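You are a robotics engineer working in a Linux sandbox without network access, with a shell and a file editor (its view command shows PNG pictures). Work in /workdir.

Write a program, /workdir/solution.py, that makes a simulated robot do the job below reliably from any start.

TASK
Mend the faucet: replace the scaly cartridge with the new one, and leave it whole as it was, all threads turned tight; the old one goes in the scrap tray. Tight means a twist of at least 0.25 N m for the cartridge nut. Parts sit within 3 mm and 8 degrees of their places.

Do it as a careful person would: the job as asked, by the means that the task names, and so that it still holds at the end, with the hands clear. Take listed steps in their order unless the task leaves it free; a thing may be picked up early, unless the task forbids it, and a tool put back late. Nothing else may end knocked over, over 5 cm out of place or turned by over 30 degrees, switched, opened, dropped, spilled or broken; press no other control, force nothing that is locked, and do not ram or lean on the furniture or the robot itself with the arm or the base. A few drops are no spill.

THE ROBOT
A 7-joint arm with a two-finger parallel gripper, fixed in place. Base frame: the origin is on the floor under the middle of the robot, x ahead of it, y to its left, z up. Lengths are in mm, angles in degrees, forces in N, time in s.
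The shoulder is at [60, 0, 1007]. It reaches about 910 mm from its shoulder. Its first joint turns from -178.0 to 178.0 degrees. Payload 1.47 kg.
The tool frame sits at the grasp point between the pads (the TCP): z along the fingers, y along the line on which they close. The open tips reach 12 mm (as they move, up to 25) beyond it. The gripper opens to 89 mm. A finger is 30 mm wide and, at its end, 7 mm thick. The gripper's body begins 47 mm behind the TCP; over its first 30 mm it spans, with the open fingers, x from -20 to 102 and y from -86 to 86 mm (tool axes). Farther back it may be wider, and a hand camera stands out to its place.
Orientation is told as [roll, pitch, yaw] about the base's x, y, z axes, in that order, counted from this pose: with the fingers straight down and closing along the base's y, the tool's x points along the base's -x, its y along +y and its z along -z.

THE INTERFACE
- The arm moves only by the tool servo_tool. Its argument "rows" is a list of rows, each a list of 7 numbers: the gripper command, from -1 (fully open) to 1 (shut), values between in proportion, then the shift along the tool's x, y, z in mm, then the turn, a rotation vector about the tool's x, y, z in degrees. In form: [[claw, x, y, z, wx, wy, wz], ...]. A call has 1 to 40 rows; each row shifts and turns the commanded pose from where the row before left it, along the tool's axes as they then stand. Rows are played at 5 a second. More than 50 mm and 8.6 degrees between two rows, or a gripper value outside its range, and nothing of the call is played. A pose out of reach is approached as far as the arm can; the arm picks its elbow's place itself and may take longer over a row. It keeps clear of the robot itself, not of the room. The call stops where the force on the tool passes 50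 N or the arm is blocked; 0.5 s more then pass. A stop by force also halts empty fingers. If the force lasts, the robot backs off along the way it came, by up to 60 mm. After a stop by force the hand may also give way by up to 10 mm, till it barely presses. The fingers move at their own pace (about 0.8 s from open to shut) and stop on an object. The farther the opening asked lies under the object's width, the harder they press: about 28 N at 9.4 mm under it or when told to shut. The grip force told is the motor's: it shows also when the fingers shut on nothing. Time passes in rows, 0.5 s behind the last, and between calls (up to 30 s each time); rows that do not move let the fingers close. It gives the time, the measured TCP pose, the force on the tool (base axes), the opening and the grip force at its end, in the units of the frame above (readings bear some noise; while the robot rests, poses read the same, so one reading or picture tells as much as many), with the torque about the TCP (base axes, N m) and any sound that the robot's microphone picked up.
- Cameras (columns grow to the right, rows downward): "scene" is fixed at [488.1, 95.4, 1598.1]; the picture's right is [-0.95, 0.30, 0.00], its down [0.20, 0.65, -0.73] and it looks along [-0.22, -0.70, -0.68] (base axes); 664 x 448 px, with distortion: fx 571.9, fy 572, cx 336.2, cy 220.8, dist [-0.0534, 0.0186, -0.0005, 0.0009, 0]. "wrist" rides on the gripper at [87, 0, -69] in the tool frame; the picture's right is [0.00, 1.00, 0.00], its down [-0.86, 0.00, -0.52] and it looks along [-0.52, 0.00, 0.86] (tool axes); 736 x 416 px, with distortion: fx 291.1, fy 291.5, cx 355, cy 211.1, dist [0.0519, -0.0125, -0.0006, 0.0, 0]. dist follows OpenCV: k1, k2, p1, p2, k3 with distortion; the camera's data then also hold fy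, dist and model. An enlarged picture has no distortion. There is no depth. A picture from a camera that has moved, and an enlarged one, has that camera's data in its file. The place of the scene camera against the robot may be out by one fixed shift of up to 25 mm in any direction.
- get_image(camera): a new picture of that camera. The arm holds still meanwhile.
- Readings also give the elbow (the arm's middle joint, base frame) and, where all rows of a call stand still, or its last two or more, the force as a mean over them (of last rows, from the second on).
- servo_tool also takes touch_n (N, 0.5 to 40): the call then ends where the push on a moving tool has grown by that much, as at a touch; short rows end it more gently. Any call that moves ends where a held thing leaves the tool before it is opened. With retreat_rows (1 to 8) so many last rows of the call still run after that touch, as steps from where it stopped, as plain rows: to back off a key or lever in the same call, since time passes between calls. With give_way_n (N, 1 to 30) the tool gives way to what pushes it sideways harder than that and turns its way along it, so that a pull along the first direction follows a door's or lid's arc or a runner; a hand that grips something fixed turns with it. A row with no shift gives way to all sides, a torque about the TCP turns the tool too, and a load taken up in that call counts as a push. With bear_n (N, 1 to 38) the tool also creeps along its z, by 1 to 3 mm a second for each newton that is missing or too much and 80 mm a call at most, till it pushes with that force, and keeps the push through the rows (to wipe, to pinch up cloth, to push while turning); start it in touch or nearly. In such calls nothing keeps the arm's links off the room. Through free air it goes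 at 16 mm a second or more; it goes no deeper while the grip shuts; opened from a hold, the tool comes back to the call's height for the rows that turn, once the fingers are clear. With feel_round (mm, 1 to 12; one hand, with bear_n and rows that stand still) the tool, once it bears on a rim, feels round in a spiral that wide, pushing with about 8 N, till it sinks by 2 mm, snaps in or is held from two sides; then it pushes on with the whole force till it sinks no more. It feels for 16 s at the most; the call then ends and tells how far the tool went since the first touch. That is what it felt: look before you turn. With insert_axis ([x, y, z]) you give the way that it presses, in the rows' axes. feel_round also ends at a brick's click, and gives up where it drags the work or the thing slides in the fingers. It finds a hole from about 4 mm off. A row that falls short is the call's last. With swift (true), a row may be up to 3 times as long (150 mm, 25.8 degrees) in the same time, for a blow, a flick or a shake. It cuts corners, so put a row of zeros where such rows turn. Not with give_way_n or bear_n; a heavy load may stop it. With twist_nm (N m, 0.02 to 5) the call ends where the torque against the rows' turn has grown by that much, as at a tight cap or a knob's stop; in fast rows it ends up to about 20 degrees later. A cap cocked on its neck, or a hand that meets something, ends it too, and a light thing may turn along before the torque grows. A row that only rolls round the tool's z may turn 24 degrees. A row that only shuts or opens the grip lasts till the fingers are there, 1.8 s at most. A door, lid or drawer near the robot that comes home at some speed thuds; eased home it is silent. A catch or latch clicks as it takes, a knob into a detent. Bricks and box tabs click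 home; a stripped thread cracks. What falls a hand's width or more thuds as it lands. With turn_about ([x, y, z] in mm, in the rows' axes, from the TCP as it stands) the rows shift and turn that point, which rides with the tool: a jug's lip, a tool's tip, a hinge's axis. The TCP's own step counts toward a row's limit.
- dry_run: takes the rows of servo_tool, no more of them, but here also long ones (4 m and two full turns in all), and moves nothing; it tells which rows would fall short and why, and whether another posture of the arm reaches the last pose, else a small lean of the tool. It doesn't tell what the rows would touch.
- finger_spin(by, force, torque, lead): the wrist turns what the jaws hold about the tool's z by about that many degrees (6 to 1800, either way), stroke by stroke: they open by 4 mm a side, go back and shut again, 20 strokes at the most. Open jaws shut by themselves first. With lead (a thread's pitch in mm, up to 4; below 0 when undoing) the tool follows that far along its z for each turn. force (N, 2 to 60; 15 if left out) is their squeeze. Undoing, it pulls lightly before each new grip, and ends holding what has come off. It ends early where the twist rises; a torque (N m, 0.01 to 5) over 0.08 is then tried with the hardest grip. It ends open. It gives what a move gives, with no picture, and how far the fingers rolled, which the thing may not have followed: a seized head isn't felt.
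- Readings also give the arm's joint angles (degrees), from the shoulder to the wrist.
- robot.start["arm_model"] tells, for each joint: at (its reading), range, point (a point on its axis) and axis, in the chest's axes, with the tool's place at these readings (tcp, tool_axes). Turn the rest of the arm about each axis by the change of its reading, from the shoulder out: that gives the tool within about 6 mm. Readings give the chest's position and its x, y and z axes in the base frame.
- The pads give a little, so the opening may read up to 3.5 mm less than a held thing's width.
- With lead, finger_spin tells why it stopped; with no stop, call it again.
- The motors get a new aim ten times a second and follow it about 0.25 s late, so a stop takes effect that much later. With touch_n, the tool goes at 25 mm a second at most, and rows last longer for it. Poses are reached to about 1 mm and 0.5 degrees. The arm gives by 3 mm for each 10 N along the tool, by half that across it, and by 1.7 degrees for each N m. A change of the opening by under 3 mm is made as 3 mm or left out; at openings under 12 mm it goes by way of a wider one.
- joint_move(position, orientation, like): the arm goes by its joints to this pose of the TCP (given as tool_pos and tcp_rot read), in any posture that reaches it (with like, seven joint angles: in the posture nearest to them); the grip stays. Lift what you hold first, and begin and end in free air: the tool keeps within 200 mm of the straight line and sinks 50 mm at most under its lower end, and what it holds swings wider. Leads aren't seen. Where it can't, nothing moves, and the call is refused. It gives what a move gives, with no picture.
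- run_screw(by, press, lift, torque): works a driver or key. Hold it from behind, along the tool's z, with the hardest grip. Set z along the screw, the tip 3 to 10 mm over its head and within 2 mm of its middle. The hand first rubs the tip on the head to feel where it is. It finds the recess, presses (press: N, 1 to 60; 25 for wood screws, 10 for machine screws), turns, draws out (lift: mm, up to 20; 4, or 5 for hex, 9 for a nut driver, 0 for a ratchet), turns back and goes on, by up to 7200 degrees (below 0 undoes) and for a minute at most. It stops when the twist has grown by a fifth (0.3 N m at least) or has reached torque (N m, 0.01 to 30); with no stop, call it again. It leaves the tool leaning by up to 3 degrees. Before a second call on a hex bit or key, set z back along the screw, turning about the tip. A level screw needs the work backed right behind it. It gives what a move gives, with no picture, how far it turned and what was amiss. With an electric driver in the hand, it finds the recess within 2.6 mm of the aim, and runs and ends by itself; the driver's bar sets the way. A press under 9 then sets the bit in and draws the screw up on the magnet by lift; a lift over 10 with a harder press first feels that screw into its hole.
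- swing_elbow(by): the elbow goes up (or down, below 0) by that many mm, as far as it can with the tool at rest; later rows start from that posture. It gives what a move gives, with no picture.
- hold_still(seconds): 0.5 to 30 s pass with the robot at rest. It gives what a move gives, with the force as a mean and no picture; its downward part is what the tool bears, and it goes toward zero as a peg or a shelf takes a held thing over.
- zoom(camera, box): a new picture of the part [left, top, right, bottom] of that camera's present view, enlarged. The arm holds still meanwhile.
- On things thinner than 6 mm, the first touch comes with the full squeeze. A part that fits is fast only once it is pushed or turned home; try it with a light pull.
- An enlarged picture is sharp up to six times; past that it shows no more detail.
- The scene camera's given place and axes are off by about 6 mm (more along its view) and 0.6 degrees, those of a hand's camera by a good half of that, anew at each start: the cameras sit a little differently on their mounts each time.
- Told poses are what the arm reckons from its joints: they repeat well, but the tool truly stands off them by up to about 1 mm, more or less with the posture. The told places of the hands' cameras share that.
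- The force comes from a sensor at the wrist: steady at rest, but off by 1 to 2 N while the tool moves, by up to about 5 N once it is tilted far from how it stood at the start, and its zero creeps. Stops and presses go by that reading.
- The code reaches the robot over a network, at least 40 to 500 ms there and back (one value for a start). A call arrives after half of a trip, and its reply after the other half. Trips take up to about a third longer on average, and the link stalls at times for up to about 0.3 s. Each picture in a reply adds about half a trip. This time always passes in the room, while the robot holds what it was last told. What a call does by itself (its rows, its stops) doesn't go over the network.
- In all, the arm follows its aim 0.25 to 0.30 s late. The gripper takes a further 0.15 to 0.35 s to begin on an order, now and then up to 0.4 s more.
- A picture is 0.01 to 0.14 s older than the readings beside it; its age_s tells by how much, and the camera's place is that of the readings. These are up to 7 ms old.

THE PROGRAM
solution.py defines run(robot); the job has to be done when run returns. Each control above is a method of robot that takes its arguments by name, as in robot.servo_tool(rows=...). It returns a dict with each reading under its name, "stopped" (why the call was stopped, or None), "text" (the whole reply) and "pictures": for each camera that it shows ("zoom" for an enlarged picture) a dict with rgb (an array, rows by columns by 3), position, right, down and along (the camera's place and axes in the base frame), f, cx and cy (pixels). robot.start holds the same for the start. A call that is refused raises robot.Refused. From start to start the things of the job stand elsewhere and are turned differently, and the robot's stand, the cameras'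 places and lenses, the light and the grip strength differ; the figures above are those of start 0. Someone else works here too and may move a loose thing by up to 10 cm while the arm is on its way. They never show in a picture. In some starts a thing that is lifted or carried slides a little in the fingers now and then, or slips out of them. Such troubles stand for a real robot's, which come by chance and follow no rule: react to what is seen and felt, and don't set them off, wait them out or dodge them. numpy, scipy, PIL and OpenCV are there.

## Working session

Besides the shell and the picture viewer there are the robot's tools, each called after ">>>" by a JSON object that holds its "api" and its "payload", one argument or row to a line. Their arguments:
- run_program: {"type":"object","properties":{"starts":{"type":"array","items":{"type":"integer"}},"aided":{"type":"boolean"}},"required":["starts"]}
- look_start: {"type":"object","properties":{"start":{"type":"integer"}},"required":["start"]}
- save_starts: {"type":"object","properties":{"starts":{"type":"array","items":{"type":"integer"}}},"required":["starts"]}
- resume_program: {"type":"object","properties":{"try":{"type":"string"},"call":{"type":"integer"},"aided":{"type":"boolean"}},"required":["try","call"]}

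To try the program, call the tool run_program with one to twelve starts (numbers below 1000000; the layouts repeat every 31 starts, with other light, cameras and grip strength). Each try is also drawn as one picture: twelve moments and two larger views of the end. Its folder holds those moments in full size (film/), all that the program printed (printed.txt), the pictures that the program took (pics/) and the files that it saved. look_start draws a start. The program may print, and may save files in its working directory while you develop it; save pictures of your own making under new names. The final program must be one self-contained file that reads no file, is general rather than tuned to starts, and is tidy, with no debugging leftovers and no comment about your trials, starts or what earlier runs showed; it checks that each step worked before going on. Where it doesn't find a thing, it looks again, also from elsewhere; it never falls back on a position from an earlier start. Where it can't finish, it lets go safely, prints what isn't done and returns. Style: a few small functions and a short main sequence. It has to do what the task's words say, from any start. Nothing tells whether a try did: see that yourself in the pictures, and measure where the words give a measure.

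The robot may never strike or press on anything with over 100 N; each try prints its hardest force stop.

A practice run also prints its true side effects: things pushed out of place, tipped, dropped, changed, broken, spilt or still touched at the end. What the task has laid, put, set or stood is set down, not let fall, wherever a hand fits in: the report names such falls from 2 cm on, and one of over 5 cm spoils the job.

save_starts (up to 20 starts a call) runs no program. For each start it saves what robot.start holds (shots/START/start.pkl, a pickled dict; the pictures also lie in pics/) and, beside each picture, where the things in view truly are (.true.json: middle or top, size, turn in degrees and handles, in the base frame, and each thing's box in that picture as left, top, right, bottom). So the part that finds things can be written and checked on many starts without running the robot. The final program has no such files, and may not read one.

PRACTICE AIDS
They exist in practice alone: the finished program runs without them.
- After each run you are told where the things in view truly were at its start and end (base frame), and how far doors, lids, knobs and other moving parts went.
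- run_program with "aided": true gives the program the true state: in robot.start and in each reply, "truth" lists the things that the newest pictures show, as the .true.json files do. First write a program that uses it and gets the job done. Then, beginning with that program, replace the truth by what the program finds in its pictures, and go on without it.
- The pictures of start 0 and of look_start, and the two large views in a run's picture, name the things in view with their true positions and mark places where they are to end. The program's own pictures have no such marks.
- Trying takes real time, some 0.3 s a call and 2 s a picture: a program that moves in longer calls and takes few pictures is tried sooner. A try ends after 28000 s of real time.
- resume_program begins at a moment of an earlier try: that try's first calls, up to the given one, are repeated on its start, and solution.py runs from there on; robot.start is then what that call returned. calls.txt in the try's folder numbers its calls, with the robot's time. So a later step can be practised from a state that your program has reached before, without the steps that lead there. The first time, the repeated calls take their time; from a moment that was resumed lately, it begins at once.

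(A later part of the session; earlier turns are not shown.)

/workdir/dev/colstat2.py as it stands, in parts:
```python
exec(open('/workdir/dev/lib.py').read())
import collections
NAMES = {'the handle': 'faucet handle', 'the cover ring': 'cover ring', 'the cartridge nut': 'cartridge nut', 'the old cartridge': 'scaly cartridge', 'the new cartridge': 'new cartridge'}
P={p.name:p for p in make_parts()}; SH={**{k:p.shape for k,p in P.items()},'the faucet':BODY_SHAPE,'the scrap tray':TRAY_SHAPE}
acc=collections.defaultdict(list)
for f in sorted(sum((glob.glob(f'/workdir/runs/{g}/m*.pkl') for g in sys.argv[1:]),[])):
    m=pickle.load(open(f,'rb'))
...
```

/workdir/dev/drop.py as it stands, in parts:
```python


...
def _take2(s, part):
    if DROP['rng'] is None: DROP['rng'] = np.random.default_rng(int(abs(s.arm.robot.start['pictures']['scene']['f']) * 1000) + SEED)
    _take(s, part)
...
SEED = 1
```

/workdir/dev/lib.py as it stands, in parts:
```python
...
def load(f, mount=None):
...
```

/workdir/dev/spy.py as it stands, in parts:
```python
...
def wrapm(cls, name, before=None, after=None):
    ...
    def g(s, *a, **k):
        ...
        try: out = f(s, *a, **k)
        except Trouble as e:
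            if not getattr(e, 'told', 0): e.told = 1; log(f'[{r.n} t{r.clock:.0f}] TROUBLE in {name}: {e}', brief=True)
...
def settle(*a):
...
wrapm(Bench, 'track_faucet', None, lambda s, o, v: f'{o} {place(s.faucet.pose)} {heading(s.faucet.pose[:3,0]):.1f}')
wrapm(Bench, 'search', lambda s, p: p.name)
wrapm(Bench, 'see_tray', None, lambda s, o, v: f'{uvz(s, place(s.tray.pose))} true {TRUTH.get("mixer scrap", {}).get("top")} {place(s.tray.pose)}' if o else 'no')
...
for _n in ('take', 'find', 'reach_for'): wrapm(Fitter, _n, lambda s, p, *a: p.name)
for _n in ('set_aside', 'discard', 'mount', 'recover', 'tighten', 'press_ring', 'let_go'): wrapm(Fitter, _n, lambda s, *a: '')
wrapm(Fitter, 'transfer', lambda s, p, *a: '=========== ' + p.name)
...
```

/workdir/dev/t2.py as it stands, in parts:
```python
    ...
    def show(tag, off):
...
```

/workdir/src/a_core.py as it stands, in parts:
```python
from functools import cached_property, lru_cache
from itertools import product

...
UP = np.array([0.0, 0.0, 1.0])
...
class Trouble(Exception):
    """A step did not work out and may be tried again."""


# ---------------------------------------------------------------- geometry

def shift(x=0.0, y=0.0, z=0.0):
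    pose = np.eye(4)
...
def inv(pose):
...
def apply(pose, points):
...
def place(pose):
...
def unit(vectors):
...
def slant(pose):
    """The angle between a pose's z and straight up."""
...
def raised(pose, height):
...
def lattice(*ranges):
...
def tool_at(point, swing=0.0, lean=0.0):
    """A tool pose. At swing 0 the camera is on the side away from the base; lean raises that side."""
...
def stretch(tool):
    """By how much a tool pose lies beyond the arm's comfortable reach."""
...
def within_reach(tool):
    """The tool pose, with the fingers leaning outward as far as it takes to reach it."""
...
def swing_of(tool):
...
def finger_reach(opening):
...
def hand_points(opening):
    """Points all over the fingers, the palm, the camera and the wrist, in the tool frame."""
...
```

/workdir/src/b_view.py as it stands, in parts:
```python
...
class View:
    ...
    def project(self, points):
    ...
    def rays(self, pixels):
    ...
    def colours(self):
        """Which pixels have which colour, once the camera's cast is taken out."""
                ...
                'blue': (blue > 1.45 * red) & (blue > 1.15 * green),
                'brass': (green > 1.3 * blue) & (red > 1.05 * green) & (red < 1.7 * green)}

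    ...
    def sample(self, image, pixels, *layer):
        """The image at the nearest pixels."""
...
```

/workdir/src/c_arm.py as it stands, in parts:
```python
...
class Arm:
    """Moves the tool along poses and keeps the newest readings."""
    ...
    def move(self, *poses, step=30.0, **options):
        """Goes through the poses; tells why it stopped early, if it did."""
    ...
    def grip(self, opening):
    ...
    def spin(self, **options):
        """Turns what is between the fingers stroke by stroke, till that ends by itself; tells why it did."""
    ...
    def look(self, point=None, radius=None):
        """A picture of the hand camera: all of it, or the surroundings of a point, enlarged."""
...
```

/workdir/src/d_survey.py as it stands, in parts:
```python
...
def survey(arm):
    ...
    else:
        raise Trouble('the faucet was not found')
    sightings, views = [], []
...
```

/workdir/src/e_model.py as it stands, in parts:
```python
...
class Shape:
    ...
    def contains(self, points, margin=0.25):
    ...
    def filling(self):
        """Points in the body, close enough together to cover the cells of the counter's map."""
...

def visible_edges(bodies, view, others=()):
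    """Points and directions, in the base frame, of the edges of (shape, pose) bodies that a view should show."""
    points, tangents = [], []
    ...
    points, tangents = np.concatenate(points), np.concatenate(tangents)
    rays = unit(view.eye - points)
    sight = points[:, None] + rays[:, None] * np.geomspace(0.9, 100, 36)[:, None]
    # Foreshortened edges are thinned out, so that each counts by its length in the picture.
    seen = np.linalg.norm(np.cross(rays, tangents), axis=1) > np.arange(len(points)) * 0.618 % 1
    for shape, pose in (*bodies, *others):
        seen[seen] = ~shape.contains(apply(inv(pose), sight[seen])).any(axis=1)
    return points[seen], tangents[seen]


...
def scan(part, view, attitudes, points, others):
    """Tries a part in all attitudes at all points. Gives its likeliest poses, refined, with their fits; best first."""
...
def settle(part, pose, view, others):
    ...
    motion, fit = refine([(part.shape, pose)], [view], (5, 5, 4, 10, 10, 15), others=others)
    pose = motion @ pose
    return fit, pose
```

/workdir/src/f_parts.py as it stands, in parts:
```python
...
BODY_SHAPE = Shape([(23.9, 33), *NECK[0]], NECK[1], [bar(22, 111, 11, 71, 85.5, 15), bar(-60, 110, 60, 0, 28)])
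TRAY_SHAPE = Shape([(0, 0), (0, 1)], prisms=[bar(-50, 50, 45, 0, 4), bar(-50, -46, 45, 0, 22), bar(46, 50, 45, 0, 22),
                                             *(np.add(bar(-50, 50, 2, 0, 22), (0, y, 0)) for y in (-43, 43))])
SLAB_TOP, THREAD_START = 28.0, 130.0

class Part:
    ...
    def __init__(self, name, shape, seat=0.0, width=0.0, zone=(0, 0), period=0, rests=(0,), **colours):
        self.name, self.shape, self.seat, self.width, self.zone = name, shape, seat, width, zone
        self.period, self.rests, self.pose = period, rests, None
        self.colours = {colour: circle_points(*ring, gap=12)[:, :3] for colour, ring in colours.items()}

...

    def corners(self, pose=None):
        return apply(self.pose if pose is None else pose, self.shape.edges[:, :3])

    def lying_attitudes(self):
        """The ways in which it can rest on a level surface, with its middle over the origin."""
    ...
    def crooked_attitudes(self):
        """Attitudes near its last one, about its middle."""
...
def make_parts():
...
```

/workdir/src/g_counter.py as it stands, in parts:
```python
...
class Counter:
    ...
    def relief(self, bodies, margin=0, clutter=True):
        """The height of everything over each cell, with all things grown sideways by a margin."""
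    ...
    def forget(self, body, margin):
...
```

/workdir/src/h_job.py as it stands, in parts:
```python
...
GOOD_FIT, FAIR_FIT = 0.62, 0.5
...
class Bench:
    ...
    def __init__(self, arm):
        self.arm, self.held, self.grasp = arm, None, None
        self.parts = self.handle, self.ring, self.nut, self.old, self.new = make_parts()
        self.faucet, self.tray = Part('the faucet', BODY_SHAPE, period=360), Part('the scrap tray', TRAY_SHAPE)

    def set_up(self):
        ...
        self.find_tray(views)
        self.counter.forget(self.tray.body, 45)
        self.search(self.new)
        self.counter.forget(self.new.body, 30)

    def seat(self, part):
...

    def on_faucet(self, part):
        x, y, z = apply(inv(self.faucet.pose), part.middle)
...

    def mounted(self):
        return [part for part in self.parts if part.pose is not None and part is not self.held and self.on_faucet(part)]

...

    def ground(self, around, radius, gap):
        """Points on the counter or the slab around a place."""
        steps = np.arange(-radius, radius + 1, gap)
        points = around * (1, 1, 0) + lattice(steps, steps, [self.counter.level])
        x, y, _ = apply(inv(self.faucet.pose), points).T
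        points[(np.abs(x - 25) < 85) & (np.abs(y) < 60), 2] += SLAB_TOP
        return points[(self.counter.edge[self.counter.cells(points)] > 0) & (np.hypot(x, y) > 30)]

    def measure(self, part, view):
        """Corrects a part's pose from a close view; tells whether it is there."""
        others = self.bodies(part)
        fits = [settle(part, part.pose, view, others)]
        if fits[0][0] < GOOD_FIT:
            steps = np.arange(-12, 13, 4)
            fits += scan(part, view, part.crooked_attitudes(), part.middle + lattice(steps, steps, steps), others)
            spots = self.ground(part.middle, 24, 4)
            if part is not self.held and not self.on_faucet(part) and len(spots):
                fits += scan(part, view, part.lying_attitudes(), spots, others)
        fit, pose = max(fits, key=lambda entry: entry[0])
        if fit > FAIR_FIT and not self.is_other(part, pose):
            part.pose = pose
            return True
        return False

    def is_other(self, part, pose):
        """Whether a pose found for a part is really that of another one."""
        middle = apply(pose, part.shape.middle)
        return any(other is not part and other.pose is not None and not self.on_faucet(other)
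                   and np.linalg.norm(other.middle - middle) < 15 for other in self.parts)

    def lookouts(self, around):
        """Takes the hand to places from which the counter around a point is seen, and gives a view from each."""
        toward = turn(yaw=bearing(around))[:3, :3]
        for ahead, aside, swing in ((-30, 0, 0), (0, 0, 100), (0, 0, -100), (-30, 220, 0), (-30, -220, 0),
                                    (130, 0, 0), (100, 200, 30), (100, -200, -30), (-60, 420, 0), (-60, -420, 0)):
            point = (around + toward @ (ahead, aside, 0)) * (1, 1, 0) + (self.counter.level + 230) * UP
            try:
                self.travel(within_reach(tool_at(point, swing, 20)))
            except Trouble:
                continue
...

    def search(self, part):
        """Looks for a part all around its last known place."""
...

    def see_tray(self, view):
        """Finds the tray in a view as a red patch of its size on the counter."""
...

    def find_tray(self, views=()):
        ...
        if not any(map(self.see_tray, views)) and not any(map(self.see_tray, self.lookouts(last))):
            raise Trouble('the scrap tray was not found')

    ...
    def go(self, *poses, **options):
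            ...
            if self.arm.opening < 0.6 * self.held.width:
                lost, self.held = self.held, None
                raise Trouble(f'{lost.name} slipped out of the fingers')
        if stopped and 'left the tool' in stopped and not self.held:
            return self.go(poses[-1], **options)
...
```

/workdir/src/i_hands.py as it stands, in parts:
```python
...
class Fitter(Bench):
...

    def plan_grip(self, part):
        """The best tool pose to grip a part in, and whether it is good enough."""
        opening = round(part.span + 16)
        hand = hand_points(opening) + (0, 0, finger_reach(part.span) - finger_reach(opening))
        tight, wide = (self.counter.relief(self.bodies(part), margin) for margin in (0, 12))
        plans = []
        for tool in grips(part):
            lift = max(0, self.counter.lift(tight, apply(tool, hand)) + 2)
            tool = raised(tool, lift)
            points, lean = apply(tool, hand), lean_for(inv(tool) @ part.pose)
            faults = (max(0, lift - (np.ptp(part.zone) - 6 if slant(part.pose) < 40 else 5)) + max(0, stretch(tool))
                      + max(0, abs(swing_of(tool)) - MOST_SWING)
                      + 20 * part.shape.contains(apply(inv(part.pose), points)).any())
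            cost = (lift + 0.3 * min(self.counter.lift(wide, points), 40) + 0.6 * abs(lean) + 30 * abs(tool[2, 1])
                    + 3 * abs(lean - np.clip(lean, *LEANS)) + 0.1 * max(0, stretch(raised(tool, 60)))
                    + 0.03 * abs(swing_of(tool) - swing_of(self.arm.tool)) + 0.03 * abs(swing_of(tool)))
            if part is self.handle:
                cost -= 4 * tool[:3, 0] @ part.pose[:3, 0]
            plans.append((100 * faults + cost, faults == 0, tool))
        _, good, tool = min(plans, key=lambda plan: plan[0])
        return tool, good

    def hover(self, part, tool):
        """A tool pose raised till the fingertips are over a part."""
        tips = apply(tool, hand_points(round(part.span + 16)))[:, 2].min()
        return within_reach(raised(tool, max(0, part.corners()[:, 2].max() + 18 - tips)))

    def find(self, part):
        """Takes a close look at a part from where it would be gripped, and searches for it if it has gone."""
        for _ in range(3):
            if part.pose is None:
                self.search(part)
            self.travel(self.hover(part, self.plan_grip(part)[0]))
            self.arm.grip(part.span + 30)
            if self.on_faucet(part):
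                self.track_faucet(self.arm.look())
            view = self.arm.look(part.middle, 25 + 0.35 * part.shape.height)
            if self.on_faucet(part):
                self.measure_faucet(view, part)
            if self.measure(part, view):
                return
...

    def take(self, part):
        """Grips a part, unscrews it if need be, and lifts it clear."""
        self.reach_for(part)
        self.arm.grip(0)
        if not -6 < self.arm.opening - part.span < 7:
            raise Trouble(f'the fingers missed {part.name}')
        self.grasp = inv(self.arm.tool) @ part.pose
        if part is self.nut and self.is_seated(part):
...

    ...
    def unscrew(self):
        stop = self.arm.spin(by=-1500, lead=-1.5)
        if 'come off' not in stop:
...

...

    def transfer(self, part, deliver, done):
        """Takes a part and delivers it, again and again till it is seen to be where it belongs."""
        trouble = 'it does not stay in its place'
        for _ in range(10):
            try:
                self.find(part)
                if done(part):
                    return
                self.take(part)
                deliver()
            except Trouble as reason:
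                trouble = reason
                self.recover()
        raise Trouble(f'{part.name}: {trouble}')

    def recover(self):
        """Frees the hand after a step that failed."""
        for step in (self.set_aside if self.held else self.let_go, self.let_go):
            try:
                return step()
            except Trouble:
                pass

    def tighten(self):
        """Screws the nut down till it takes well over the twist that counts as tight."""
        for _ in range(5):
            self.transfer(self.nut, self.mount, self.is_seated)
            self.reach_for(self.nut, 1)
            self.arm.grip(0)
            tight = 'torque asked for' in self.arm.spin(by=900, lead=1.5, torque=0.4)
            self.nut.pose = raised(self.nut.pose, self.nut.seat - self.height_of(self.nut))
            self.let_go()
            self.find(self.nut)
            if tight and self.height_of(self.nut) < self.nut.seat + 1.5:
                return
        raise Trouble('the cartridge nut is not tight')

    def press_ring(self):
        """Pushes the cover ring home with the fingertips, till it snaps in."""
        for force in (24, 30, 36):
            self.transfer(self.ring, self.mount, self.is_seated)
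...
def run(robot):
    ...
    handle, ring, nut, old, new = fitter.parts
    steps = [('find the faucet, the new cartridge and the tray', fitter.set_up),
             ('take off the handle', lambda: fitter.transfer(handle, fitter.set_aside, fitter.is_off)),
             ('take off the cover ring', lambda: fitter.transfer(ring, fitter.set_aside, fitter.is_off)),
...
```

View /tmp/m1.png

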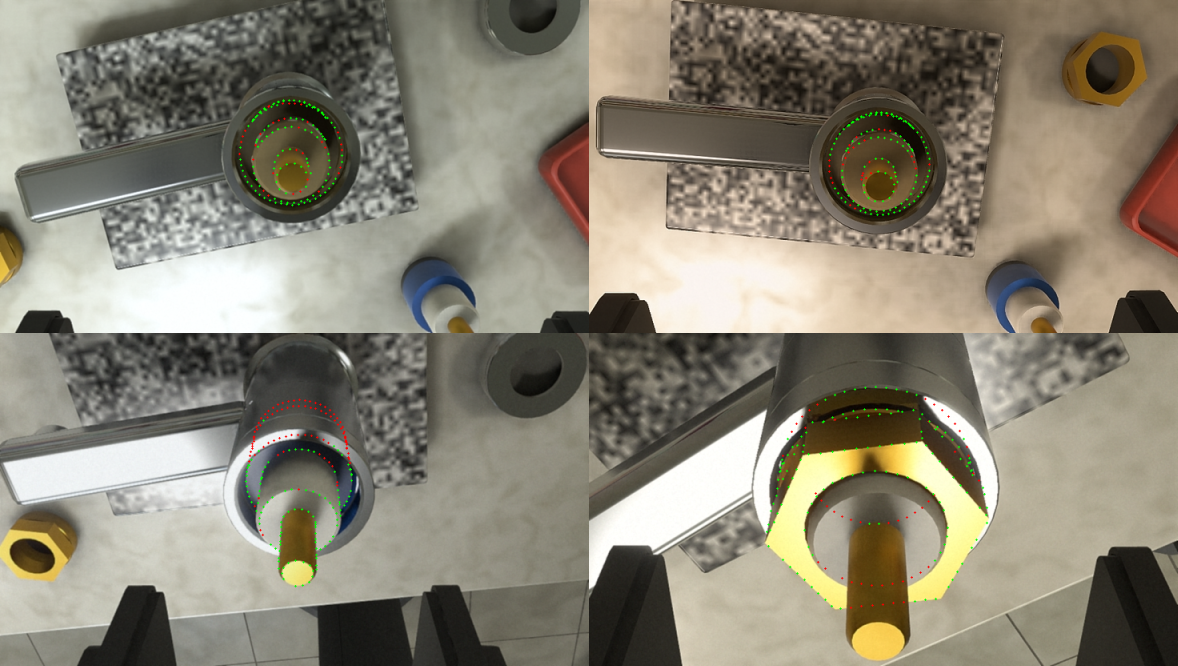

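```bash
cd /workdir && cp -r src /tmp/src_ctx3 && python - <<'EOF'
import re
def sub(path, old, new, count=1):
    s = open(path).read()
    assert s.count(old) >= 1, (path, old)
    open(path, 'w').write(s.replace(old, new, count))

sub('src/a_core.py', '''    """A step did not work out and may be tried again."""
''', '''    """A step did not work out and may be tried again."""


class Missing(Exception):
    """A thing is nowhere to be seen."""
''')
sub('src/b_view.py', "'brass': (green > 1.3 * blue) & (red > 1.05 * green) & (red < 1.7 * green)}",
    "'brass': (green > 1.5 * blue) & (red > 0.9 * green) & (red < 1.7 * green)}")

sub('src/e_model.py', '''def visible_edges(bodies, view, others=()):''', '''def in_sight(points, view, bodies):
    """Which points are hidden by none of the (shape, pose) bodies."""
    sight = points[:, None] + unit(view.eye - points)[:, None] * np.geomspace(0.9, 100, 36)[:, None]
    seen = np.ones(len(points), bool)
    for shape, pose in bodies:
        seen[seen] = ~shape.contains(apply(inv(pose), sight[seen])).any(axis=1)
    return seen


def visible_edges(bodies, view, others=()):''')
sub('src/e_model.py', '''    """Points and directions, in the base frame, of the edges of (shape, pose) bodies that a view should show."""''',
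    '''    """Points and directions, in the base frame, of the bodies' edges that a view should show."""''')
sub('src/e_model.py', '''    rays = unit(view.eye - points)
    sight = points[:, None] + rays[:, None] * np.geomspace(0.9, 100, 36)[:, None]
    # Foreshortened edges are thinned out, so that each counts by its length in the picture.
    seen = np.linalg.norm(np.cross(rays, tangents), axis=1) > np.arange(len(points)) * 0.618 % 1
    for shape, pose in (*bodies, *others):
        seen[seen] = ~shape.contains(apply(inv(pose), sight[seen])).any(axis=1)
    return points[seen], tangents[seen]
''', '''    # Foreshortened edges are thinned out, so that each counts by its length in the picture.
    seen = np.linalg.norm(np.cross(unit(view.eye - points), tangents), axis=1) > np.arange(len(points)) * 0.618 % 1
    seen[seen] = in_sight(points[seen], view, (*bodies, *others))
    return points[seen], tangents[seen]
''')
sub('src/e_model.py', '''    pose = motion @ pose
    return fit, pose
''', '''    return fit, motion @ pose
''')
EOF
cat > dev/overlap.py <<'EOF'
exec(open('/workdir/dev/lib.py').read())
import collections
NAMES = {'the handle': 'faucet handle', 'the cover ring': 'cover ring', 'the cartridge nut': 'cartridge nut', 'the old cartridge': 'scaly cartridge', 'the new cartridge': 'new cartridge'}
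P={p.name:p for p in make_parts()}; SH={**{k:p.shape for k,p in P.items()},'the faucet':BODY_SHAPE,'the scrap tray':TRAY_SHAPE}
print({k:len(s.filling) for k,s in SH.items()})
acc=collections.defaultdict(list)
for f in sorted(sum((glob.glob(f'/workdir/runs/{g}/m*.pkl') for g in sys.argv[1:]),[])):
    m=pickle.load(open(f,'rb'))
    if not m['out']: continue
    d=pickle.load(open(f.replace('/m','/v'),'rb')); t=d['truth'].get(NAMES[m['part']])
    if not t: continue
    p=P[m['part']]; c=apply(m['pose'],np.array([32.5,0,14.5]) if 'handle' in p.name else p.shape.middle)
    good=np.abs(c-t['centre']).max()<12
    pts=apply(m['pose'],p.shape.filling)
    o={k:SH[k].contains(apply(inv(pose),pts),1.0).sum() for k,pose in m['parts'].items() if k!=p.name and pose is not None}
    acc[(p.name,bool(good))].append(max(o.values()))
    if good and max(o.values())>100: print(f,p.name,o)
for k in sorted(acc):
    a=np.array(acc[k]); print(k,len(a),np.percentile(a,[0,5,50,95,100]))
EOF
python dev/overlap.py '025_*' '024_*'
```

```text
{'the handle': 6868, 'the cover ring': 1751, 'the cartridge nut': 2062, 'the old cartridge': 6556, 'the new cartridge': 6556, 'the faucet': 103180, 'the scrap tray': 9664}
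/workdir/runs/024_start13/m038.pkl the handle {'the cover ring': np.int64(341), 'the cartridge nut': np.int64(0), 'the old cartridge': np.int64(233), 'the new cartridge': np.int64(0), 'the faucet': np.int64(0), 'the scrap tray': np.int64(0)}
/workdir/runs/024_start13/m056.pkl the cover ring {'the handle': np.int64(0), 'the cartridge nut': np.int64(190), 'the old cartridge': np.int64(0), 'the new cartridge': np.int64(0), 'the faucet': np.int64(143), 'the scrap tray': np.int64(0)}
/workdir/runs/024_start13/m075.pkl the cartridge nut {'the handle': np.int64(0), 'the cover ring': np.int64(0), 'the old cartridge': np.int64(301), 'the new cartridge': np.int64(0), 'the faucet': np.int64(87), 'the scrap tray': np.int64(0)}
/workdir/runs/024_start13/m088.pkl the cartridge nut {'the handle': np.int64(0), 'the cover ring': np.int64(0), 'the old cartridge': np.int64(278), 'the new cartridge': np.int64(0), 'the faucet': np.int64(119), 'the scrap tray': np.int64(0)}
/workdir/runs/024_start13/m093.pkl the cartridge nut {'the handle': np.int64(0), 'the cover ring': np.int64(0), 'the old cartridge': np.int64(259), 'the new cartridge': np.int64(0), 'the faucet': np.int64(77), 'the scrap tray': np.int64(0)}
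/workdir/runs/024_start13/m114.pkl the old cartridge {'the handle': np.int64(0), 'the cover ring': np.int64(0), 'the cartridge nut': np.int64(0), 'the new cartridge': np.int64(0), 'the faucet': np.int64(589), 'the scrap tray': np.int64(0)}
/workdir/runs/024_start13/m119.pkl the old cartridge {'the handle': np.int64(0), 'the cover ring': np.int64(0), 'the cartridge nut': np.int64(0), 'the new cartridge': np.int64(0), 'the faucet': np.int64(620), 'the scrap tray': np.int64(0)}
/workdir/runs/024_start13/m124.pkl the old cartridge {'the handle': np.int64(0), 'the cover ring': np.int64(0), 'the cartridge nut': np.int64(0), 'the new cartridge': np.int64(0), 'the faucet': np.int64(614), 'the scrap tray': np.int64(0)}
/workdir/runs/024_start13/m129.pkl the old cartridge {'the handle': np.int64(0), 'the cover ring': np.int64(0), 'the cartridge nut': np.int64(0), 'the new cartridge': np.int64(0), 'the faucet': np.int64(588), 'the scrap tray': np.int64(0)}
/workdir/runs/024_start13/m134.pkl the old cartridge {'the handle': np.int64(0), 'the cover ring': np.int64(0), 'the cartridge nut': np.int64(0), 'the new cartridge': np.int64(0), 'the faucet': np.int64(643), 'the scrap tray': np.int64(0)}
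/workdir/runs/024_start13/m139.pkl the old cartridge {'the handle': np.int64(0), 'the cover ring': np.int64(0), 'the cartridge nut': np.int64(0), 'the new cartridge': np.int64(0), 'the faucet': np.int64(597), 'the scrap tray': np.int64(0)}
/workdir/runs/024_start13/m144.pkl the old cartridge {'the handle': np.int64(0), 'the cover ring': np.int64(0), 'the cartridge nut': np.int64(0), 'the new cartridge': np.int64(0), 'the faucet': np.int64(682), 'the scrap tray': np.int64(0)}
/workdir/runs/024_start13/m149.pkl the old cartridge {'the handle': np.int64(0), 'the cover ring': np.int64(0), 'the cartridge nut': np.int64(0), 'the new cartridge': np.int64(0), 'the faucet': np.int64(681), 'the scrap tray': np.int64(0)}
/workdir/runs/024_start13/m154.pkl the old cartridge {'the handle': np.int64(0), 'the cover ring': np.int64(0), 'the cartridge nut': np.int64(0), 'the new cartridge': np.int64(0), 'the faucet': np.int64(652), 'the scrap tray': np.int64(0)}
/workdir/runs/024_start13/m159.pkl the old cartridge {'the handle': np.int64(0), 'the cover ring': np.int64(0), 'the cartridge nut': np.int64(0), 'the new cartridge': np.int64(0), 'the faucet': np.int64(609), 'the scrap tray': np.int64(0)}
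/workdir/runs/024_start2/m156.pkl the cartridge nut {'the handle': np.int64(0), 'the cover ring': np.int64(0), 'the old cartridge': np.int64(0), 'the new cartridge': np.int64(115), 'the faucet': np.int64(12), 'the scrap tray': np.int64(0)}
/workdir/runs/024_start20/m077.pkl the cartridge nut {'the handle': np.int64(0), 'the cover ring': np.int64(0), 'the old cartridge': np.int64(103), 'the new cartridge': np.int64(0), 'the faucet': np.int64(0), 'the scrap tray': np.int64(0)}
/workdir/runs/024_start3/m059.pkl the cover ring {'the handle': np.int64(0), 'the cartridge nut': np.int64(0), 'the old cartridge': np.int64(7), 'the new cartridge': np.int64(0), 'the faucet': np.int64(105), 'the scrap tray': np.int64(0)}
/workdir/runs/024_start3/m078.pkl the cartridge nut {'the handle': np.int64(0), 'the cover ring': np.int64(0), 'the old cartridge': np.int64(111), 'the new cartridge': np.int64(0), 'the faucet': np.int64(5), 'the scrap tray': np.int64(0)}
/workdir/runs/024_start5/m075.pkl the cartridge nut {'the handle': np.int64(0), 'the cover ring': np.int64(0), 'the old cartridge': np.int64(101), 'the new cartridge': np.int64(0), 'the faucet': np.int64(0), 'the scrap tray': np.int64(0)}
/workdir/runs/024_start7/m038.pkl the handle {'the cover ring': np.int64(338), 'the cartridge nut': np.int64(0), 'the old cartridge': np.int64(137), 'the new cartridge': np.int64(0), 'the faucet': np.int64(0), 'the scrap tray': np.int64(0)}
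/workdir/runs/024_start7/m056.pkl the cover ring {'the handle': np.int64(0), 'the cartridge nut': np.int64(113), 'the old cartridge': np.int64(0), 'the new cartridge': np.int64(0), 'the faucet': np.int64(132), 'the scrap tray': np.int64(0)}
/workdir/runs/024_start7/m075.pkl the cartridge nut {'the handle': np.int64(0), 'the cover ring': np.int64(0), 'the old cartridge': np.int64(195), 'the new cartridge': np.int64(0), 'the faucet': np.int64(79), 'the scrap tray': np.int64(0)}
/workdir/runs/024_start7/m111.pkl the old cartridge {'the handle': np.int64(0), 'the cover ring': np.int64(0), 'the cartridge nut': np.int64(0), 'the new cartridge': np.int64(0), 'the faucet': np.int64(0), 'the scrap tray': np.int64(381)}
/workdir/runs/024_start8/m038.pkl the handle {'the cover ring': np.int64(387), 'the cartridge nut': np.int64(0), 'the old cartridge': np.int64(236), 'the new cartridge': np.int64(0), 'the faucet': np.int64(0), 'the scrap tray': np.int64(0)}
/workdir/runs/024_start8/m056.pkl the cover ring {'the handle': np.int64(0), 'the cartridge nut': np.int64(196), 'the old cartridge': np.int64(0), 'the new cartridge': np.int64(0), 'the faucet': np.int64(140), 'the scrap tray': np.int64(0)}
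/workdir/runs/024_start8/m075.pkl the cartridge nut {'the handle': np.int64(0), 'the cover ring': np.int64(0), 'the old cartridge': np.int64(264), 'the new cartridge': np.int64(0), 'the faucet': np.int64(93), 'the scrap tray': np.int64(0)}
/workdir/runs/024_start8/m089.pkl the cartridge nut {'the handle': np.int64(0), 'the cover ring': np.int64(0), 'the old cartridge': np.int64(270), 'the new cartridge': np.int64(0), 'the faucet': np.int64(77), 'the scrap tray': np.int64(0)}
/workdir/runs/024_start8/m103.pkl the cartridge nut {'the handle': np.int64(0), 'the cover ring': np.int64(0), 'the old cartridge': np.int64(432), 'the new cartridge': np.int64(0), 'the faucet': np.int64(314), 'the scrap tray': np.int64(0)}
/workdir/runs/024_start8/m116.pkl the cartridge nut {'the handle': np.int64(0), 'the cover ring': np.int64(0), 'the old cartridge': np.int64(342), 'the new cartridge': np.int64(0), 'the faucet': np.int64(224), 'the scrap tray': np.int64(0)}
/workdir/runs/024_start8/m137.pkl the old cartridge {'the handle': np.int64(0), 'the cover ring': np.int64(0), 'the cartridge nut': np.int64(0), 'the new cartridge': np.int64(0), 'the faucet': np.int64(980), 'the scrap tray': np.int64(0)}
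/workdir/runs/024_start8/m151.pkl the old cartridge {'the handle': np.int64(0), 'the cover ring': np.int64(0), 'the cartridge nut': np.int64(0), 'the new cartridge': np.int64(0), 'the faucet': np.int64(0), 'the scrap tray': np.int64(259)}
/workdir/runs/024_start8/m175.pkl the new cartridge {'the handle': np.int64(0), 'the cover ring': np.int64(0), 'the cartridge nut': np.int64(0), 'the old cartridge': np.int64(0), 'the faucet': np.int64(711), 'the scrap tray': np.int64(0)}
/workdir/runs/024_start8/m178.pkl the new cartridge {'the handle': np.int64(0), 'the cover ring': np.int64(0), 'the cartridge nut': np.int64(0), 'the old cartridge': np.int64(0), 'the faucet': np.int64(991), 'the scrap tray': np.int64(0)}
/workdir/runs/024_start8/m183.pkl the new cartridge {'the handle': np.int64(0), 'the cover ring': np.int64(0), 'the cartridge nut': np.int64(0), 'the old cartridge': np.int64(0), 'the faucet': np.int64(1026), 'the scrap tray': np.int64(0)}
/workdir/runs/024_start8/m188.pkl the new cartridge {'the handle': np.int64(0), 'the cover ring': np.int64(0), 'the cartridge nut': np.int64(0), 'the old cartridge': np.int64(0), 'the faucet': np.int64(1239), 'the scrap tray': np.int64(0)}
/workdir/runs/024_start8/m193.pkl the new cartridge {'the handle': np.int64(0), 'the cover ring': np.int64(0), 'the cartridge nut': np.int64(0), 'the old cartridge': np.int64(0), 'the faucet': np.int64(1068), 'the scrap tray': np.int64(0)}
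/workdir/runs/024_start8/m198.pkl the new cartridge {'the handle': np.int64(0), 'the cover ring': np.int64(0), 'the cartridge nut': np.int64(0), 'the old cartridge': np.int64(0), 'the faucet': np.int64(1054), 'the scrap tray': np.int64(0)}
/workdir/runs/024_start8/m203.pkl the new cartridge {'the handle': np.int64(0), 'the cover ring': np.int64(0), 'the cartridge nut': np.int64(0), 'the old cartridge': np.int64(0), 'the faucet': np.int64(1210), 'the scrap tray': np.int64(0)}
/workdir/runs/024_start8/m208.pkl the new cartridge {'the handle': np.int64(0), 'the cover ring': np.int64(0), 'the cartridge nut': np.int64(0), 'the old cartridge': np.int64(0), 'the faucet': np.int64(1095), 'the scrap tray': np.int64(0)}
/workdir/runs/024_start8/m213.pkl the new cartridge {'the handle': np.int64(0), 'the cover ring': np.int64(0), 'the cartridge nut': np.int64(0), 'the old cartridge': np.int64(0), 'the faucet': np.int64(1304), 'the scrap tray': np.int64(0)}
/workdir/runs/024_start8/m218.pkl the new cartridge {'the handle': np.int64(0), 'the cover ring': np.int64(0), 'the cartridge nut': np.int64(0), 'the old cartridge': np.int64(0), 'the faucet': np.int64(1298), 'the scrap tray': np.int64(0)}
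/workdir/runs/025_start0/m077.pkl the cartridge nut {'the handle': np.int64(0), 'the cover ring': np.int64(0), 'the old cartridge': np.int64(113), 'the new cartridge': np.int64(0), 'the faucet': np.int64(0), 'the scrap tray': np.int64(0)}
/workdir/runs/025_start0/m206.pkl the cartridge nut {'the handle': np.int64(0), 'the cover ring': np.int64(0), 'the old cartridge': np.int64(0), 'the new cartridge': np.int64(114), 'the faucet': np.int64(0), 'the scrap tray': np.int64(0)}
/workdir/runs/025_start1/m190.pkl the cartridge nut {'the handle': np.int64(0), 'the cover ring': np.int64(0), 'the old cartridge': np.int64(0), 'the new cartridge': np.int64(111), 'the faucet': np.int64(0), 'the scrap tray': np.int64(0)}
/workdir/runs/025_start13/m077.pkl the cartridge nut {'the handle': np.int64(0), 'the cover ring': np.int64(0), 'the old cartridge': np.int64(113), 'the new cartridge': np.int64(0), 'the faucet': np.int64(0), 'the scrap tray': np.int64(0)}
/workdir/runs/025_start14/m219.pkl the cartridge nut {'the handle': np.int64(0), 'the cover ring': np.int64(0), 'the old cartridge': np.int64(0), 'the new cartridge': np.int64(115), 'the faucet': np.int64(0), 'the scrap tray': np.int64(0)}
/workdir/runs/025_start6/m077.pkl the cartridge nut {'the handle': np.int64(0), 'the cover ring': np.int64(0), 'the old cartridge': np.int64(114), 'the new cartridge': np.int64(0), 'the faucet': np.int64(2), 'the scrap tray': np.int64(0)}
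/workdir/runs/025_start6/m174.pkl the cartridge nut {'the handle': np.int64(0), 'the cover ring': np.int64(0), 'the old cartridge': np.int64(0), 'the new cartridge': np.int64(113), 'the faucet': np.int64(0), 'the scrap tray': np.int64(0)}
/workdir/runs/025_start9/m193.pkl the cartridge nut {'the handle': np.int64(0), 'the cover ring': np.int64(0), 'the old cartridge': np.int64(0), 'the new cartridge': np.int64(115), 'the faucet': np.int64(0), 'the scrap tray': np.int64(0)}
('the cartridge nut', False) 21 [  0.   0. 298. 629. 704.]
('the cartridge nut', True) 161 [  0.   0.   0. 115. 432.]
('the cover ring', True) 116 [  0.    0.    0.   72.5 196. ]
('the handle', True) 124 [  0.   0.   0.  14. 387.]
('the new cartridge', True) 90 [   0.      0.      0.   1082.85 1304.  ]
('the old cartridge', True) 67 [  0.    0.    0.  649.3 980. ]
```

```bash
cd /workdir && cat > dev/ed.py <<'EOF'
def sub(path, old, new, count=1):
    path = '/workdir/src/' + path
    s = open(path).read()
    assert s.count(old) >= 1, (path, old)
    open(path, 'w').write(s.replace(old, new, count))
def between(path, a, b, new):
    path = '/workdir/src/' + path
    s = open(path).read(); i = s.index(a); j = s.index(b, i)
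    open(path, 'w').write(s[:i] + new + s[j:])
EOF
python - <<'EOF'
exec(open('/workdir/dev/ed.py').read())
between('h_job.py', '    def ground(self', '    def lookouts', '''    def ground(self, around, radius, gap):
        """Points around a place on which a thing can rest: on the counter, the slab, the spout or in the tray."""
        steps = np.arange(-radius, radius + 1, gap)
        points = around + lattice(steps, steps, [0])
        cells = self.counter.cells(points)
        points[:, 2] = self.counter.relief([self.faucet.body, self.tray.body], clutter=False)[cells]
        return points[(self.counter.edge[cells] > 0) & (np.linalg.norm((points - place(self.faucet.pose))[:, :2], axis=1) > 30)]

    def measure(self, part, view):
        """Corrects a part's pose from a close view; tells whether it is there."""
        others = self.bodies(part)
        fits = [settle(part, part.pose, view, others)]
        if fits[0][0] < GOOD_FIT:
            steps = np.arange(-12, 13, 4)
            fits += scan(part, view, part.crooked_attitudes(), part.middle + lattice(steps, steps, steps), others)
            spots = self.ground(part.middle, 24, 4)
            if part is not self.held and len(spots):
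                fits += scan(part, view, part.lying_attitudes(), spots, others)
        for fit, pose in sorted(fits, key=lambda entry: -entry[0]):
            if fit > FAIR_FIT and self.is_plausible(part, pose, view):
                part.pose = pose
                return True
        return False

    def is_plausible(self, part, pose, view):
        """Whether no other part is known to be in a pose, and a view shows this one's colours there and no others."""
        middle = apply(pose, part.shape.middle)
        if any(other is not part and other.pose is not None and not self.over_neck(other.middle)
               and np.linalg.norm(other.middle - middle) < 15 for other in self.parts):
            return False
        for colour in ('brass',) if self.over_neck(middle) else ('brass', 'blue'):
            points = apply(pose, part.colours.get(colour, part.shape.filling[::19]))
            pixels = view.project(points)
            pixels = pixels[in_sight(points, view, self.bodies(part)) & view.sample(view.unhidden, pixels)]
            if len(pixels) > 2 and (view.sample(view.colours[colour], pixels).mean() > 0.15) != (colour in part.colours):
                return False
        return True

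''')
between('h_job.py', '    def on_faucet(self', '    def mounted', '''    def over_neck(self, point):
        x, y, z = apply(inv(self.faucet.pose), point)
        return np.hypot(x, y) < 35 and z > 100

    def on_faucet(self, part):
        return self.over_neck(part.middle)

''')
between('h_job.py', '    def search(self', '    def see_tray', '''    def leads(self, part):
        """Looks for a part all around its last known place. Pauses with its pose set wherever it seems to be."""
        last = place(self.faucet.pose) if part.last_seen is None else part.last_seen
        self.arm.grip(89)
        for view in self.lookouts(last):
            part.pose = None
            self.track_faucet(view)
            spots = self.ground(place(self.arm.tool), 330, 6)
            spots = spots[view.sample(view.unhidden, view.project(spots))]
            guesses = [pose for _, pose in scan(part, view, part.lying_attitudes(), spots, self.bodies())
                       if self.is_plausible(part, pose, view)]
            guesses = [pose for k, pose in enumerate(guesses)
                       if all(np.linalg.norm(place(pose) - place(better)) > 25 for better in guesses[:k])][:3]
            if np.linalg.norm((last - place(self.faucet.pose))[:2]) < 90:
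                guesses.insert(1, raised(self.seat(part), 10))
            sightings = [part.pose for part.pose in guesses if self.measure(part, self.arm.look(part.middle, 55))]
            for part.pose in sightings:
                yield
            part.pose = None

''')
sub('h_job.py', '''        self.search(self.new)
        self.counter.forget(self.new.body, 30)
''', '')
sub('h_job.py', '''                lost, self.held = self.held, None
''', '''                lost, self.held = self.held, None
                lost.lose()
''')
sub('f_parts.py', '''        self.period, self.rests, self.pose = period, rests, None
''', '''        self.period, self.rests, self.pose, self.last_seen = period, rests, None, None
''')
sub('f_parts.py', '''    def corners(self, pose=None):''', '''    def lose(self):
        self.last_seen, self.pose = self.middle, None

    def corners(self, pose=None):''')

between('i_hands.py', '    def plan_grip', '    def take(self', '''    def plan_grip(self, part):
        """The best tool pose to grip a part in, and whether the hand has room there."""
        opening = round(part.span + 16)
        hand = hand_points(opening) + (0, 0, finger_reach(part.span) - finger_reach(opening))
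        known = self.counter.relief(self.bodies(part), clutter=False)
        near = self.counter.relief(self.bodies(part), 12)
        plans = []
        for tool in grips(part):
            lift = max(0, self.counter.lift(known, apply(tool, hand)) + 2)
            tool = raised(tool, lift)
            points, lean = apply(tool, hand), lean_for(inv(tool) @ part.pose)
            faults = (max(0, lift - (np.ptp(part.zone) - 6 if slant(part.pose) < 40 else 5)) + max(0, stretch(tool))
                      + max(0, abs(swing_of(tool)) - MOST_SWING)
                      + 20 * part.shape.contains(apply(inv(part.pose), points)).any())
            cost = (lift + 0.3 * min(self.counter.lift(near, points), 40) + 0.6 * abs(lean) + 30 * abs(tool[2, 1])
                    + 8 * np.sqrt((self.counter.clutter[self.counter.cells(points)] > points[:, 2]).sum())
                    + 3 * abs(lean - np.clip(lean, *LEANS)) + 0.1 * max(0, stretch(raised(tool, 60)))
                    + 0.03 * abs(swing_of(tool) - swing_of(self.arm.tool)) + 0.03 * abs(swing_of(tool))
                    + sum(40 * np.exp(-np.abs(apply(failed, hand) - points).mean() / 20) for failed in self.failed_grips))
            if part is self.handle:
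                cost -= 4 * tool[:3, 0] @ part.pose[:3, 0]
            plans.append((100 * faults + cost, faults == 0, tool))
        _, good, tool = min(plans, key=lambda plan: plan[0])
        return tool, good

    def hover(self, part, tool):
        """A tool pose raised till the fingertips are over a part and the hand is over the clutter."""
        points = apply(tool, hand_points(round(part.span + 16)))
        lift = max(0, part.corners()[:, 2].max() + 18 - points[:, 2].min(), self.counter.lift(self.counter.clutter, points))
        return within_reach(raised(tool, lift))

    def inspect(self, part):
        """Takes a close look at a part from where it would be gripped; tells whether it is there."""
        self.travel(self.hover(part, self.plan_grip(part)[0]))
        self.arm.grip(part.span + 30)
        if self.on_faucet(part):
            self.track_faucet(self.arm.look())
        view = self.arm.look(part.middle, 25 + 0.35 * part.shape.height)
        if self.on_faucet(part):
            self.measure_faucet(view, part)
        return self.measure(part, view)

    def find(self, part):
        """Measures a part's pose from close by, after a search if it is no longer where it was."""
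        if part.pose is not None:
            if self.inspect(part):
                return
            part.lose()
        if not any(self.inspect(part) for _ in chain(self.leads(part), self.leads(part))):
            raise Missing(f'{part.name} was not found')
        self.counter.forget(part.body, 30 if part.last_seen is None else 3)

    def reach_for(self, part, above=0.0):
        """Closes the fingers on a part that has just been found."""
        tool, good = self.plan_grip(part)
        if not good:
            raise Trouble(f'there is no room to grip {part.name}')
        tool, hover = raised(tool, above), self.hover(part, tool)
        self.arm.grip(part.span + 16)
        if np.linalg.norm(hover - self.arm.tool) > 10 or abs(swing_of(hover) - swing_of(self.arm.tool)) > 20:
            self.travel(hover)
        self.go(hover, raised(tool, hover[2, 3] - tool[2, 3]))
        self.go(tool, step=5, touch_n=8)
        if self.arm.tool[2, 3] < tool[2, 3] + 3:
            self.arm.grip(0)
        if not -6 < self.arm.opening - part.span < 7:
            self.failed_grips.append(tool)
            raise Trouble(f'the fingers did not get hold of {part.name}')

''')
sub('i_hands.py', '''        self.reach_for(part)
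        self.arm.grip(0)
        if not -6 < self.arm.opening - part.span < 7:
            raise Trouble(f'the fingers missed {part.name}')
''', '''        self.reach_for(part)
''')
sub('i_hands.py', '''            self.reach_for(self.nut, 1)
            self.arm.grip(0)
''', '''            self.reach_for(self.nut, 1)
''')
sub('h_job.py', '''        self.arm, self.held, self.grasp = arm, None, None
''', '''        self.arm, self.held, self.grasp, self.failed_grips = arm, None, None, []
''')
sub('i_hands.py', '''    steps = [('find the faucet, the new cartridge and the tray', fitter.set_up),
''', '''    steps = [('find the faucet and the scrap tray', fitter.set_up),
             ('find the new cartridge', lambda: fitter.find(new)),
''')
sub('i_hands.py', '''        except Trouble as reason:
            print(''', '''        except (Trouble, Missing) as reason:
            print(''')
sub('a_core.py', 'from itertools import product', 'from itertools import chain, product')
EOF
sed -i "s/wrapm(Bench, 'search', lambda s, p: p.name)/wrapm(Bench, 'leads', lambda s, p: 'search ' + p.name)/; s/except Trouble as e:/except (Trouble, Missing) as e:/" dev/spy.py
python - <<'EOF'
s=open('/workdir/dev/drop.py').read()
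s=s.replace("int(abs(s.arm.robot.start['pictures']['scene']['f']) * 1000) + SEED","int(s.arm.robot.start['pictures']['scene']['rgb'].sum()) + SEED")
open('/workdir/dev/drop.py','w').write(s)
EOF
sed -n '/def tighten/,/def press_ring/p' src/i_hands.py
```

```text
    def tighten(self):
        """Screws the nut down till it takes well over the twist that counts as tight."""
        for _ in range(5):
            self.transfer(self.nut, self.mount, self.is_seated)
            self.reach_for(self.nut, 1)
            tight = 'torque asked for' in self.arm.spin(by=900, lead=1.5, torque=0.4)
            self.nut.pose = raised(self.nut.pose, self.nut.seat - self.height_of(self.nut))
            self.let_go()
            self.find(self.nut)
            if tight and self.height_of(self.nut) < self.nut.seat + 1.5:
                return
        raise Trouble('the cartridge nut is not tight')

    def press_ring(self):
```

```bash
cd /workdir && for r in 025_start0 025_start1 025_start4 024_start2; do awk '/press_ring/{f=1} /=========== the handle/{f=0} f' runs/$r/log.txt | sed 's/ \+/ /g; s/\[ /[/g; s/ \]/]/g' | tail -9 | cut -c1-170; echo; done; tail -3 runs/025_start0/calls.txt | cut -c1-200
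```

```text
[222 t538] find the cover ring
[223 t540] go -> 6 [-0.1 0.1 185.2] sw -68 err [0.1 0.2 -0.4 -0.1 0.1 -0.1] F [-0.1, -0.2, 0.0] w 61.6 
[225 t541] track_faucet -> True [505.77 -461.71 819.28] 45.0
[226 t541] measure_faucet -> 0.67 [505.13 -462.56 819.01] 45.0
[226 t541] measure -> the cover ring v226 True first 0.85 best 0.85 n1 [0.4 -0.3 140.8] slant 0.3 yaw -9 | err [0.6 1.5 -1.2] true slant 0
[227 t544] go -> 1 [0.1 -0.1 191.5] sw -68 err [0.2 0.3 -0.4 -0.1 0.1 0.] F [-0.5, -0.4, -0.4] w 78.8 
[229 t546] go -> 1 [0.6 -0.1 176.2] sw -68 err [-0.3 0.1 0.9 -0.2 0.1 0.] F [0.2, -0.3, 0.1] w 31.2 
[230 t550] go -> 1 [0.7 -0.2 172.7] sw -68 err [-0.4 -0. -31.6 0.3 0.1 -0.1] F [-0.6, 0.5, 1.9] w 31.2 TOUCH snap
[231 t552] go -> 1 [0.3 -0.4 211.7] sw -68 err [0.1 -0. 1.4 0.1 -0. -0.1] F [-0.2, -0.3, -0.5] w 31.2 

[206 t564] find the cover ring
[207 t568] go -> 12 [0.6 0.1 184.6] sw -13 err [-0.1 -0.6 0.2 -0.3 -0. 0.1] F [-0.1, -0.4, -0.8] w 60.8 
[209 t570] track_faucet -> True [575.19 -392.11 818.78] 43.8
[210 t570] measure_faucet -> 0.82 [575.38 -392.02 818.71] 43.8
[210 t570] measure -> the cover ring v210 True first 0.89 best 0.89 n1 [-0.4 -0.3 141.8] slant 0.4 yaw 25 | err [0.3 -1.5 -0.5] true slant 0
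[211 t573] go -> 1 [-0.6 0.1 191.7] sw -13 err [-0.4 0.2 0.5 0.1 -0.2 -0.1] F [0.1, -1.1, -0.8] w 78.7 
[213 t576] go -> 1 [-0.7 -1.1 178.7] sw -13 err [0.8 0.2 -0.5 0.1 -0.2 -0.1] F [-0.2, -0.3, -0.2] w 31.2 
[214 t581] go -> 1 [0.4 -0.6 173.9] sw -13 err [0.2 -0.8 -31.7 0.2 0.2 -0.2] F [-0.9, 1.0, 2.3] w 31.2 TOUCH snap
[215 t582] go -> 1 [-0.9 -0.1 213.] sw -13 err [-0.2 0.5 1.2 -0.1 0.1 -0.1] F [-0.1, -0.2, -0.3] w 31.2 

[253 t644] find the cover ring
[254 t645] go -> 4 [-0.2 0. 184.7] sw -31 err [0.1 0.2 0.2 -0. 0.1 0.3] F [0.4, 0.1, -0.7] w 62.7 
[256 t647] track_faucet -> True [469.87 -426.18 819.25] 44.6
[257 t647] measure_faucet -> 0.79 [469.56 -427.67 819.13] 44.6
[257 t647] measure -> the cover ring v257 True first 0.73 best 0.73 n1 [0.2 0.2 141.] slant 1.7 yaw 42 | err [-1.5 0.6 -0.8] true slant 0
[258 t650] go -> 1 [0.2 0. 192.2] sw -31 err [0.1 -0.1 -0.2 -0. 0.1 0.] F [0.2, 0.4, -0.5] w 78.7 
[260 t652] go -> 1 [0.9 0.1 178.3] sw -31 err [-0.3 -0.6 -0.3 -0. 0.1 0.] F [0.1, 0.3, -0.5] w 31.2 
[261 t656] go -> 1 [0.9 -0.4 173.5] sw -31 err [0.1 -1. -31.5 0.1 0. 0.1] F [1.2, -0.1, 0.4] w 29.6 TOUCH snap
[262 t658] go -> 1 [-0.3 0.1 213.2] sw -31 err [0.4 0.3 0.8 -0. -0.1 -0.4] F [0.3, 0.3, -0.7] w 30.7 

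[172 t489] go -> 2 [1.4 -0.2 194.1] sw -27 err [-0.1 -0.1 0.1 -0. 0.1 0.] F [0.0, -0.7, 0.2] w 63.2 
[172 t489] find the cover ring
[173 t491] go -> 5 [-0.1 0. 193.6] sw -10 err [-0.4 0. 0.3 -0.1 0.1 -0.] F [0.2, -0.6, -0.3] w 63.2 
[175 t493] measure_faucet -> 0.41 [470.23 -498.95 819.98] 43.2
[175 t493] measure -> the cover ring v175 True first 0.87 best 0.87 n1 [-0.1 0.8 140.4] slant 0.3 yaw -17 | err [-0.4 0.6 -0.6] true slant 0
[176 t494] go -> 1 [-0.7 0.8 191.1] sw -10 err [0.2 0.6 -0.3 0.2 0. 0.] F [0.1, -0.7, 0.1] w 79.2 
[178 t498] go -> 1 [0.5 0.4 176.9] sw -10 err [0.3 -0.6 -0.1 0.2 0. 0.] F [0.2, -0.7, -0.2] w 31.2 
[179 t502] go -> 1 [0.7 0.5 172.5] sw -10 err [0.1 -0.8 -31.7 -0.2 0.1 -0.1] F [-1.1, 0.1, 2.6] w 30.8 TOUCH snap
[180 t503] go -> 1 [-0.9 1. 211.5] sw -10 err [0.1 0.9 1.3 -0.2 -0.1 -0.1] F [0.4, -0.7, -0.2] w 30.8 

253 594.6 s servo_tool
254 594.7 s zoom
255 596.4 s servo_tool
```

```bash
cd /workdir && python - <<'EOF'
exec(open('/workdir/dev/ed.py').read())
s=open('src/i_hands.py').read(); i=s.index('    def transfer(self')
open('src/i_hands.py','w').write(s[:i]+'''    def transfer(self, part, deliver, done):
        """Tells whether a part is seen where it belongs; if it is not, takes it there."""
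        self.find(part)
        if done(part):
            return True
        self.take(part)
        deliver()
        return False

    def take_off(self, part):
        return self.transfer(part, self.set_aside, self.is_off)

    def scrap(self, part):
        return self.transfer(part, self.discard, self.in_tray)

    def put_on(self, part):
        return self.transfer(part, self.mount, self.is_seated)

    def screw_on(self, nut):
        """Puts the nut on and screws it down till it takes well over the twist that counts as tight."""
        if not self.put_on(nut):
            return False
        self.reach_for(nut, 1)
        tight = 'torque asked for' in self.arm.spin(by=900, lead=THREAD_PITCH, torque=0.4)
        nut.pose = raised(nut.pose, nut.seat - self.height_of(nut))
        self.let_go()
        self.find(nut)
        return tight and self.is_seated(nut) and self.height_of(nut) < nut.seat + 1.5

    def snap_on(self, ring):
        """Puts the cover ring on and pushes it home with the fingertips."""
        if not self.put_on(ring):
            return False
        top = ring.corners()[:, 2].max()
        tool = tool_at(ring.middle * (1, 1, 0) + (top + finger_reach(31)) * UP, swing_of(self.arm.tool))
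        self.go(raised(tool, 18))
        self.arm.grip(31)
        for force in (24, 34):
            self.go(raised(tool, 4), step=10)
            self.go(raised(tool, -32), step=1.5, touch_n=force)
            if 'snap' in self.arm.reply['text']:
                self.go(raised(tool, 40), step=15)
                return True
        self.find(ring)
        return self.is_seated(ring) and self.height_of(ring) < ring.seat + 0.8

    def recover(self):
        """Frees the hand after a step that failed."""
        for step in (self.set_aside if self.held else self.let_go, self.let_go):
            with suppress(Trouble):
                return step()

    def persist(self, step, *things):
        """Repeats a step till it tells that it is done. Gives the reason if that never happens."""
        reason = 'it did not hold'
        for _ in range(12):
            try:
                if step(*things):
                    return None
            except Trouble as trouble:
                reason = trouble
                self.recover()
            except Missing as missing:
                return missing
        return reason


def run(robot):
    fitter = Fitter(Arm(robot))
    handle, ring, nut, old, new = fitter.parts
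    steps = [('find the faucet and the scrap tray', fitter.set_up),
             ('find the new cartridge', fitter.take_off, new),
             ('take off the handle', fitter.take_off, handle),
             ('take off the cover ring', fitter.take_off, ring),
             ('unscrew the cartridge nut', fitter.take_off, nut),
             ('put the old cartridge in the tray', fitter.scrap, old),
             ('put in the new cartridge', fitter.put_on, new),
             ('screw the nut tight', fitter.screw_on, nut),
             ('snap the cover ring on', fitter.snap_on, ring),
             ('put the handle on', fitter.put_on, handle),
             ('see that the old cartridge is still in the tray', fitter.scrap, old)]
    for k, (_, *step) in enumerate(steps):
        reason = fitter.persist(*step)
        if reason:
            print(f'Stopped: {reason}. Not done:', '; '.join(name for name, *_ in steps[k:]))
            break
    else:
        print('The faucet is mended and the old cartridge is in the scrap tray.')
    fitter.arm.move(within_reach(raised(fitter.arm.tool, 70)))


''')
sub('a_core.py','from functools','from contextlib import suppress\nfrom functools')
sub('f_parts.py','SLAB_TOP, THREAD_START = 28.0, 130.0','SLAB_TOP, THREAD_START, THREAD_PITCH = 28.0, 130.0, 1.5')
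sub('i_hands.py','lead=-1.5','lead=-THREAD_PITCH')
sub('h_job.py','''        self.counter.forget(self.tray.body, 45)
''','''        self.counter.forget(self.tray.body, 45)
        return True
''')
sub('h_job.py',"raise Trouble('the scrap tray was not found')","raise Missing('the scrap tray was not found')")
sub('d_survey.py',"raise Trouble('the faucet was not found')","raise Missing('the faucet was not found')")
EOF
sed -i "s/for _n in ('set_aside', 'discard', 'mount', 'recover', 'tighten', 'press_ring', 'let_go')/for _n in ('set_aside', 'discard', 'mount', 'recover', 'let_go')/; s/^wrapm(Fitter, 'transfer'.*/wrapm(Fitter, 'persist', lambda s, f, *a: '=========== ' + f.__name__ + ' ' + (a[0].name if a else ''))/" dev/spy.py; sh dev/mk.sh dev/drop.py; sed -n '/def let_go/,/def standing/p' src/i_hands.py
```

```text
    def let_go(self):
        """Opens the fingers and draws them up clear of whatever was between them."""
        part, self.held = self.held, None
        self.arm.grip(min(89, max(self.arm.opening, 25) + 14))
        back = self.arm.tool @ shift(z=-35 if part is None or slant(part.pose) > 10 else 0)
        self.go(within_reach(back), within_reach(back) if part is None else self.hover(part, back), step=10)

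    def standing(self, point, swing):
```

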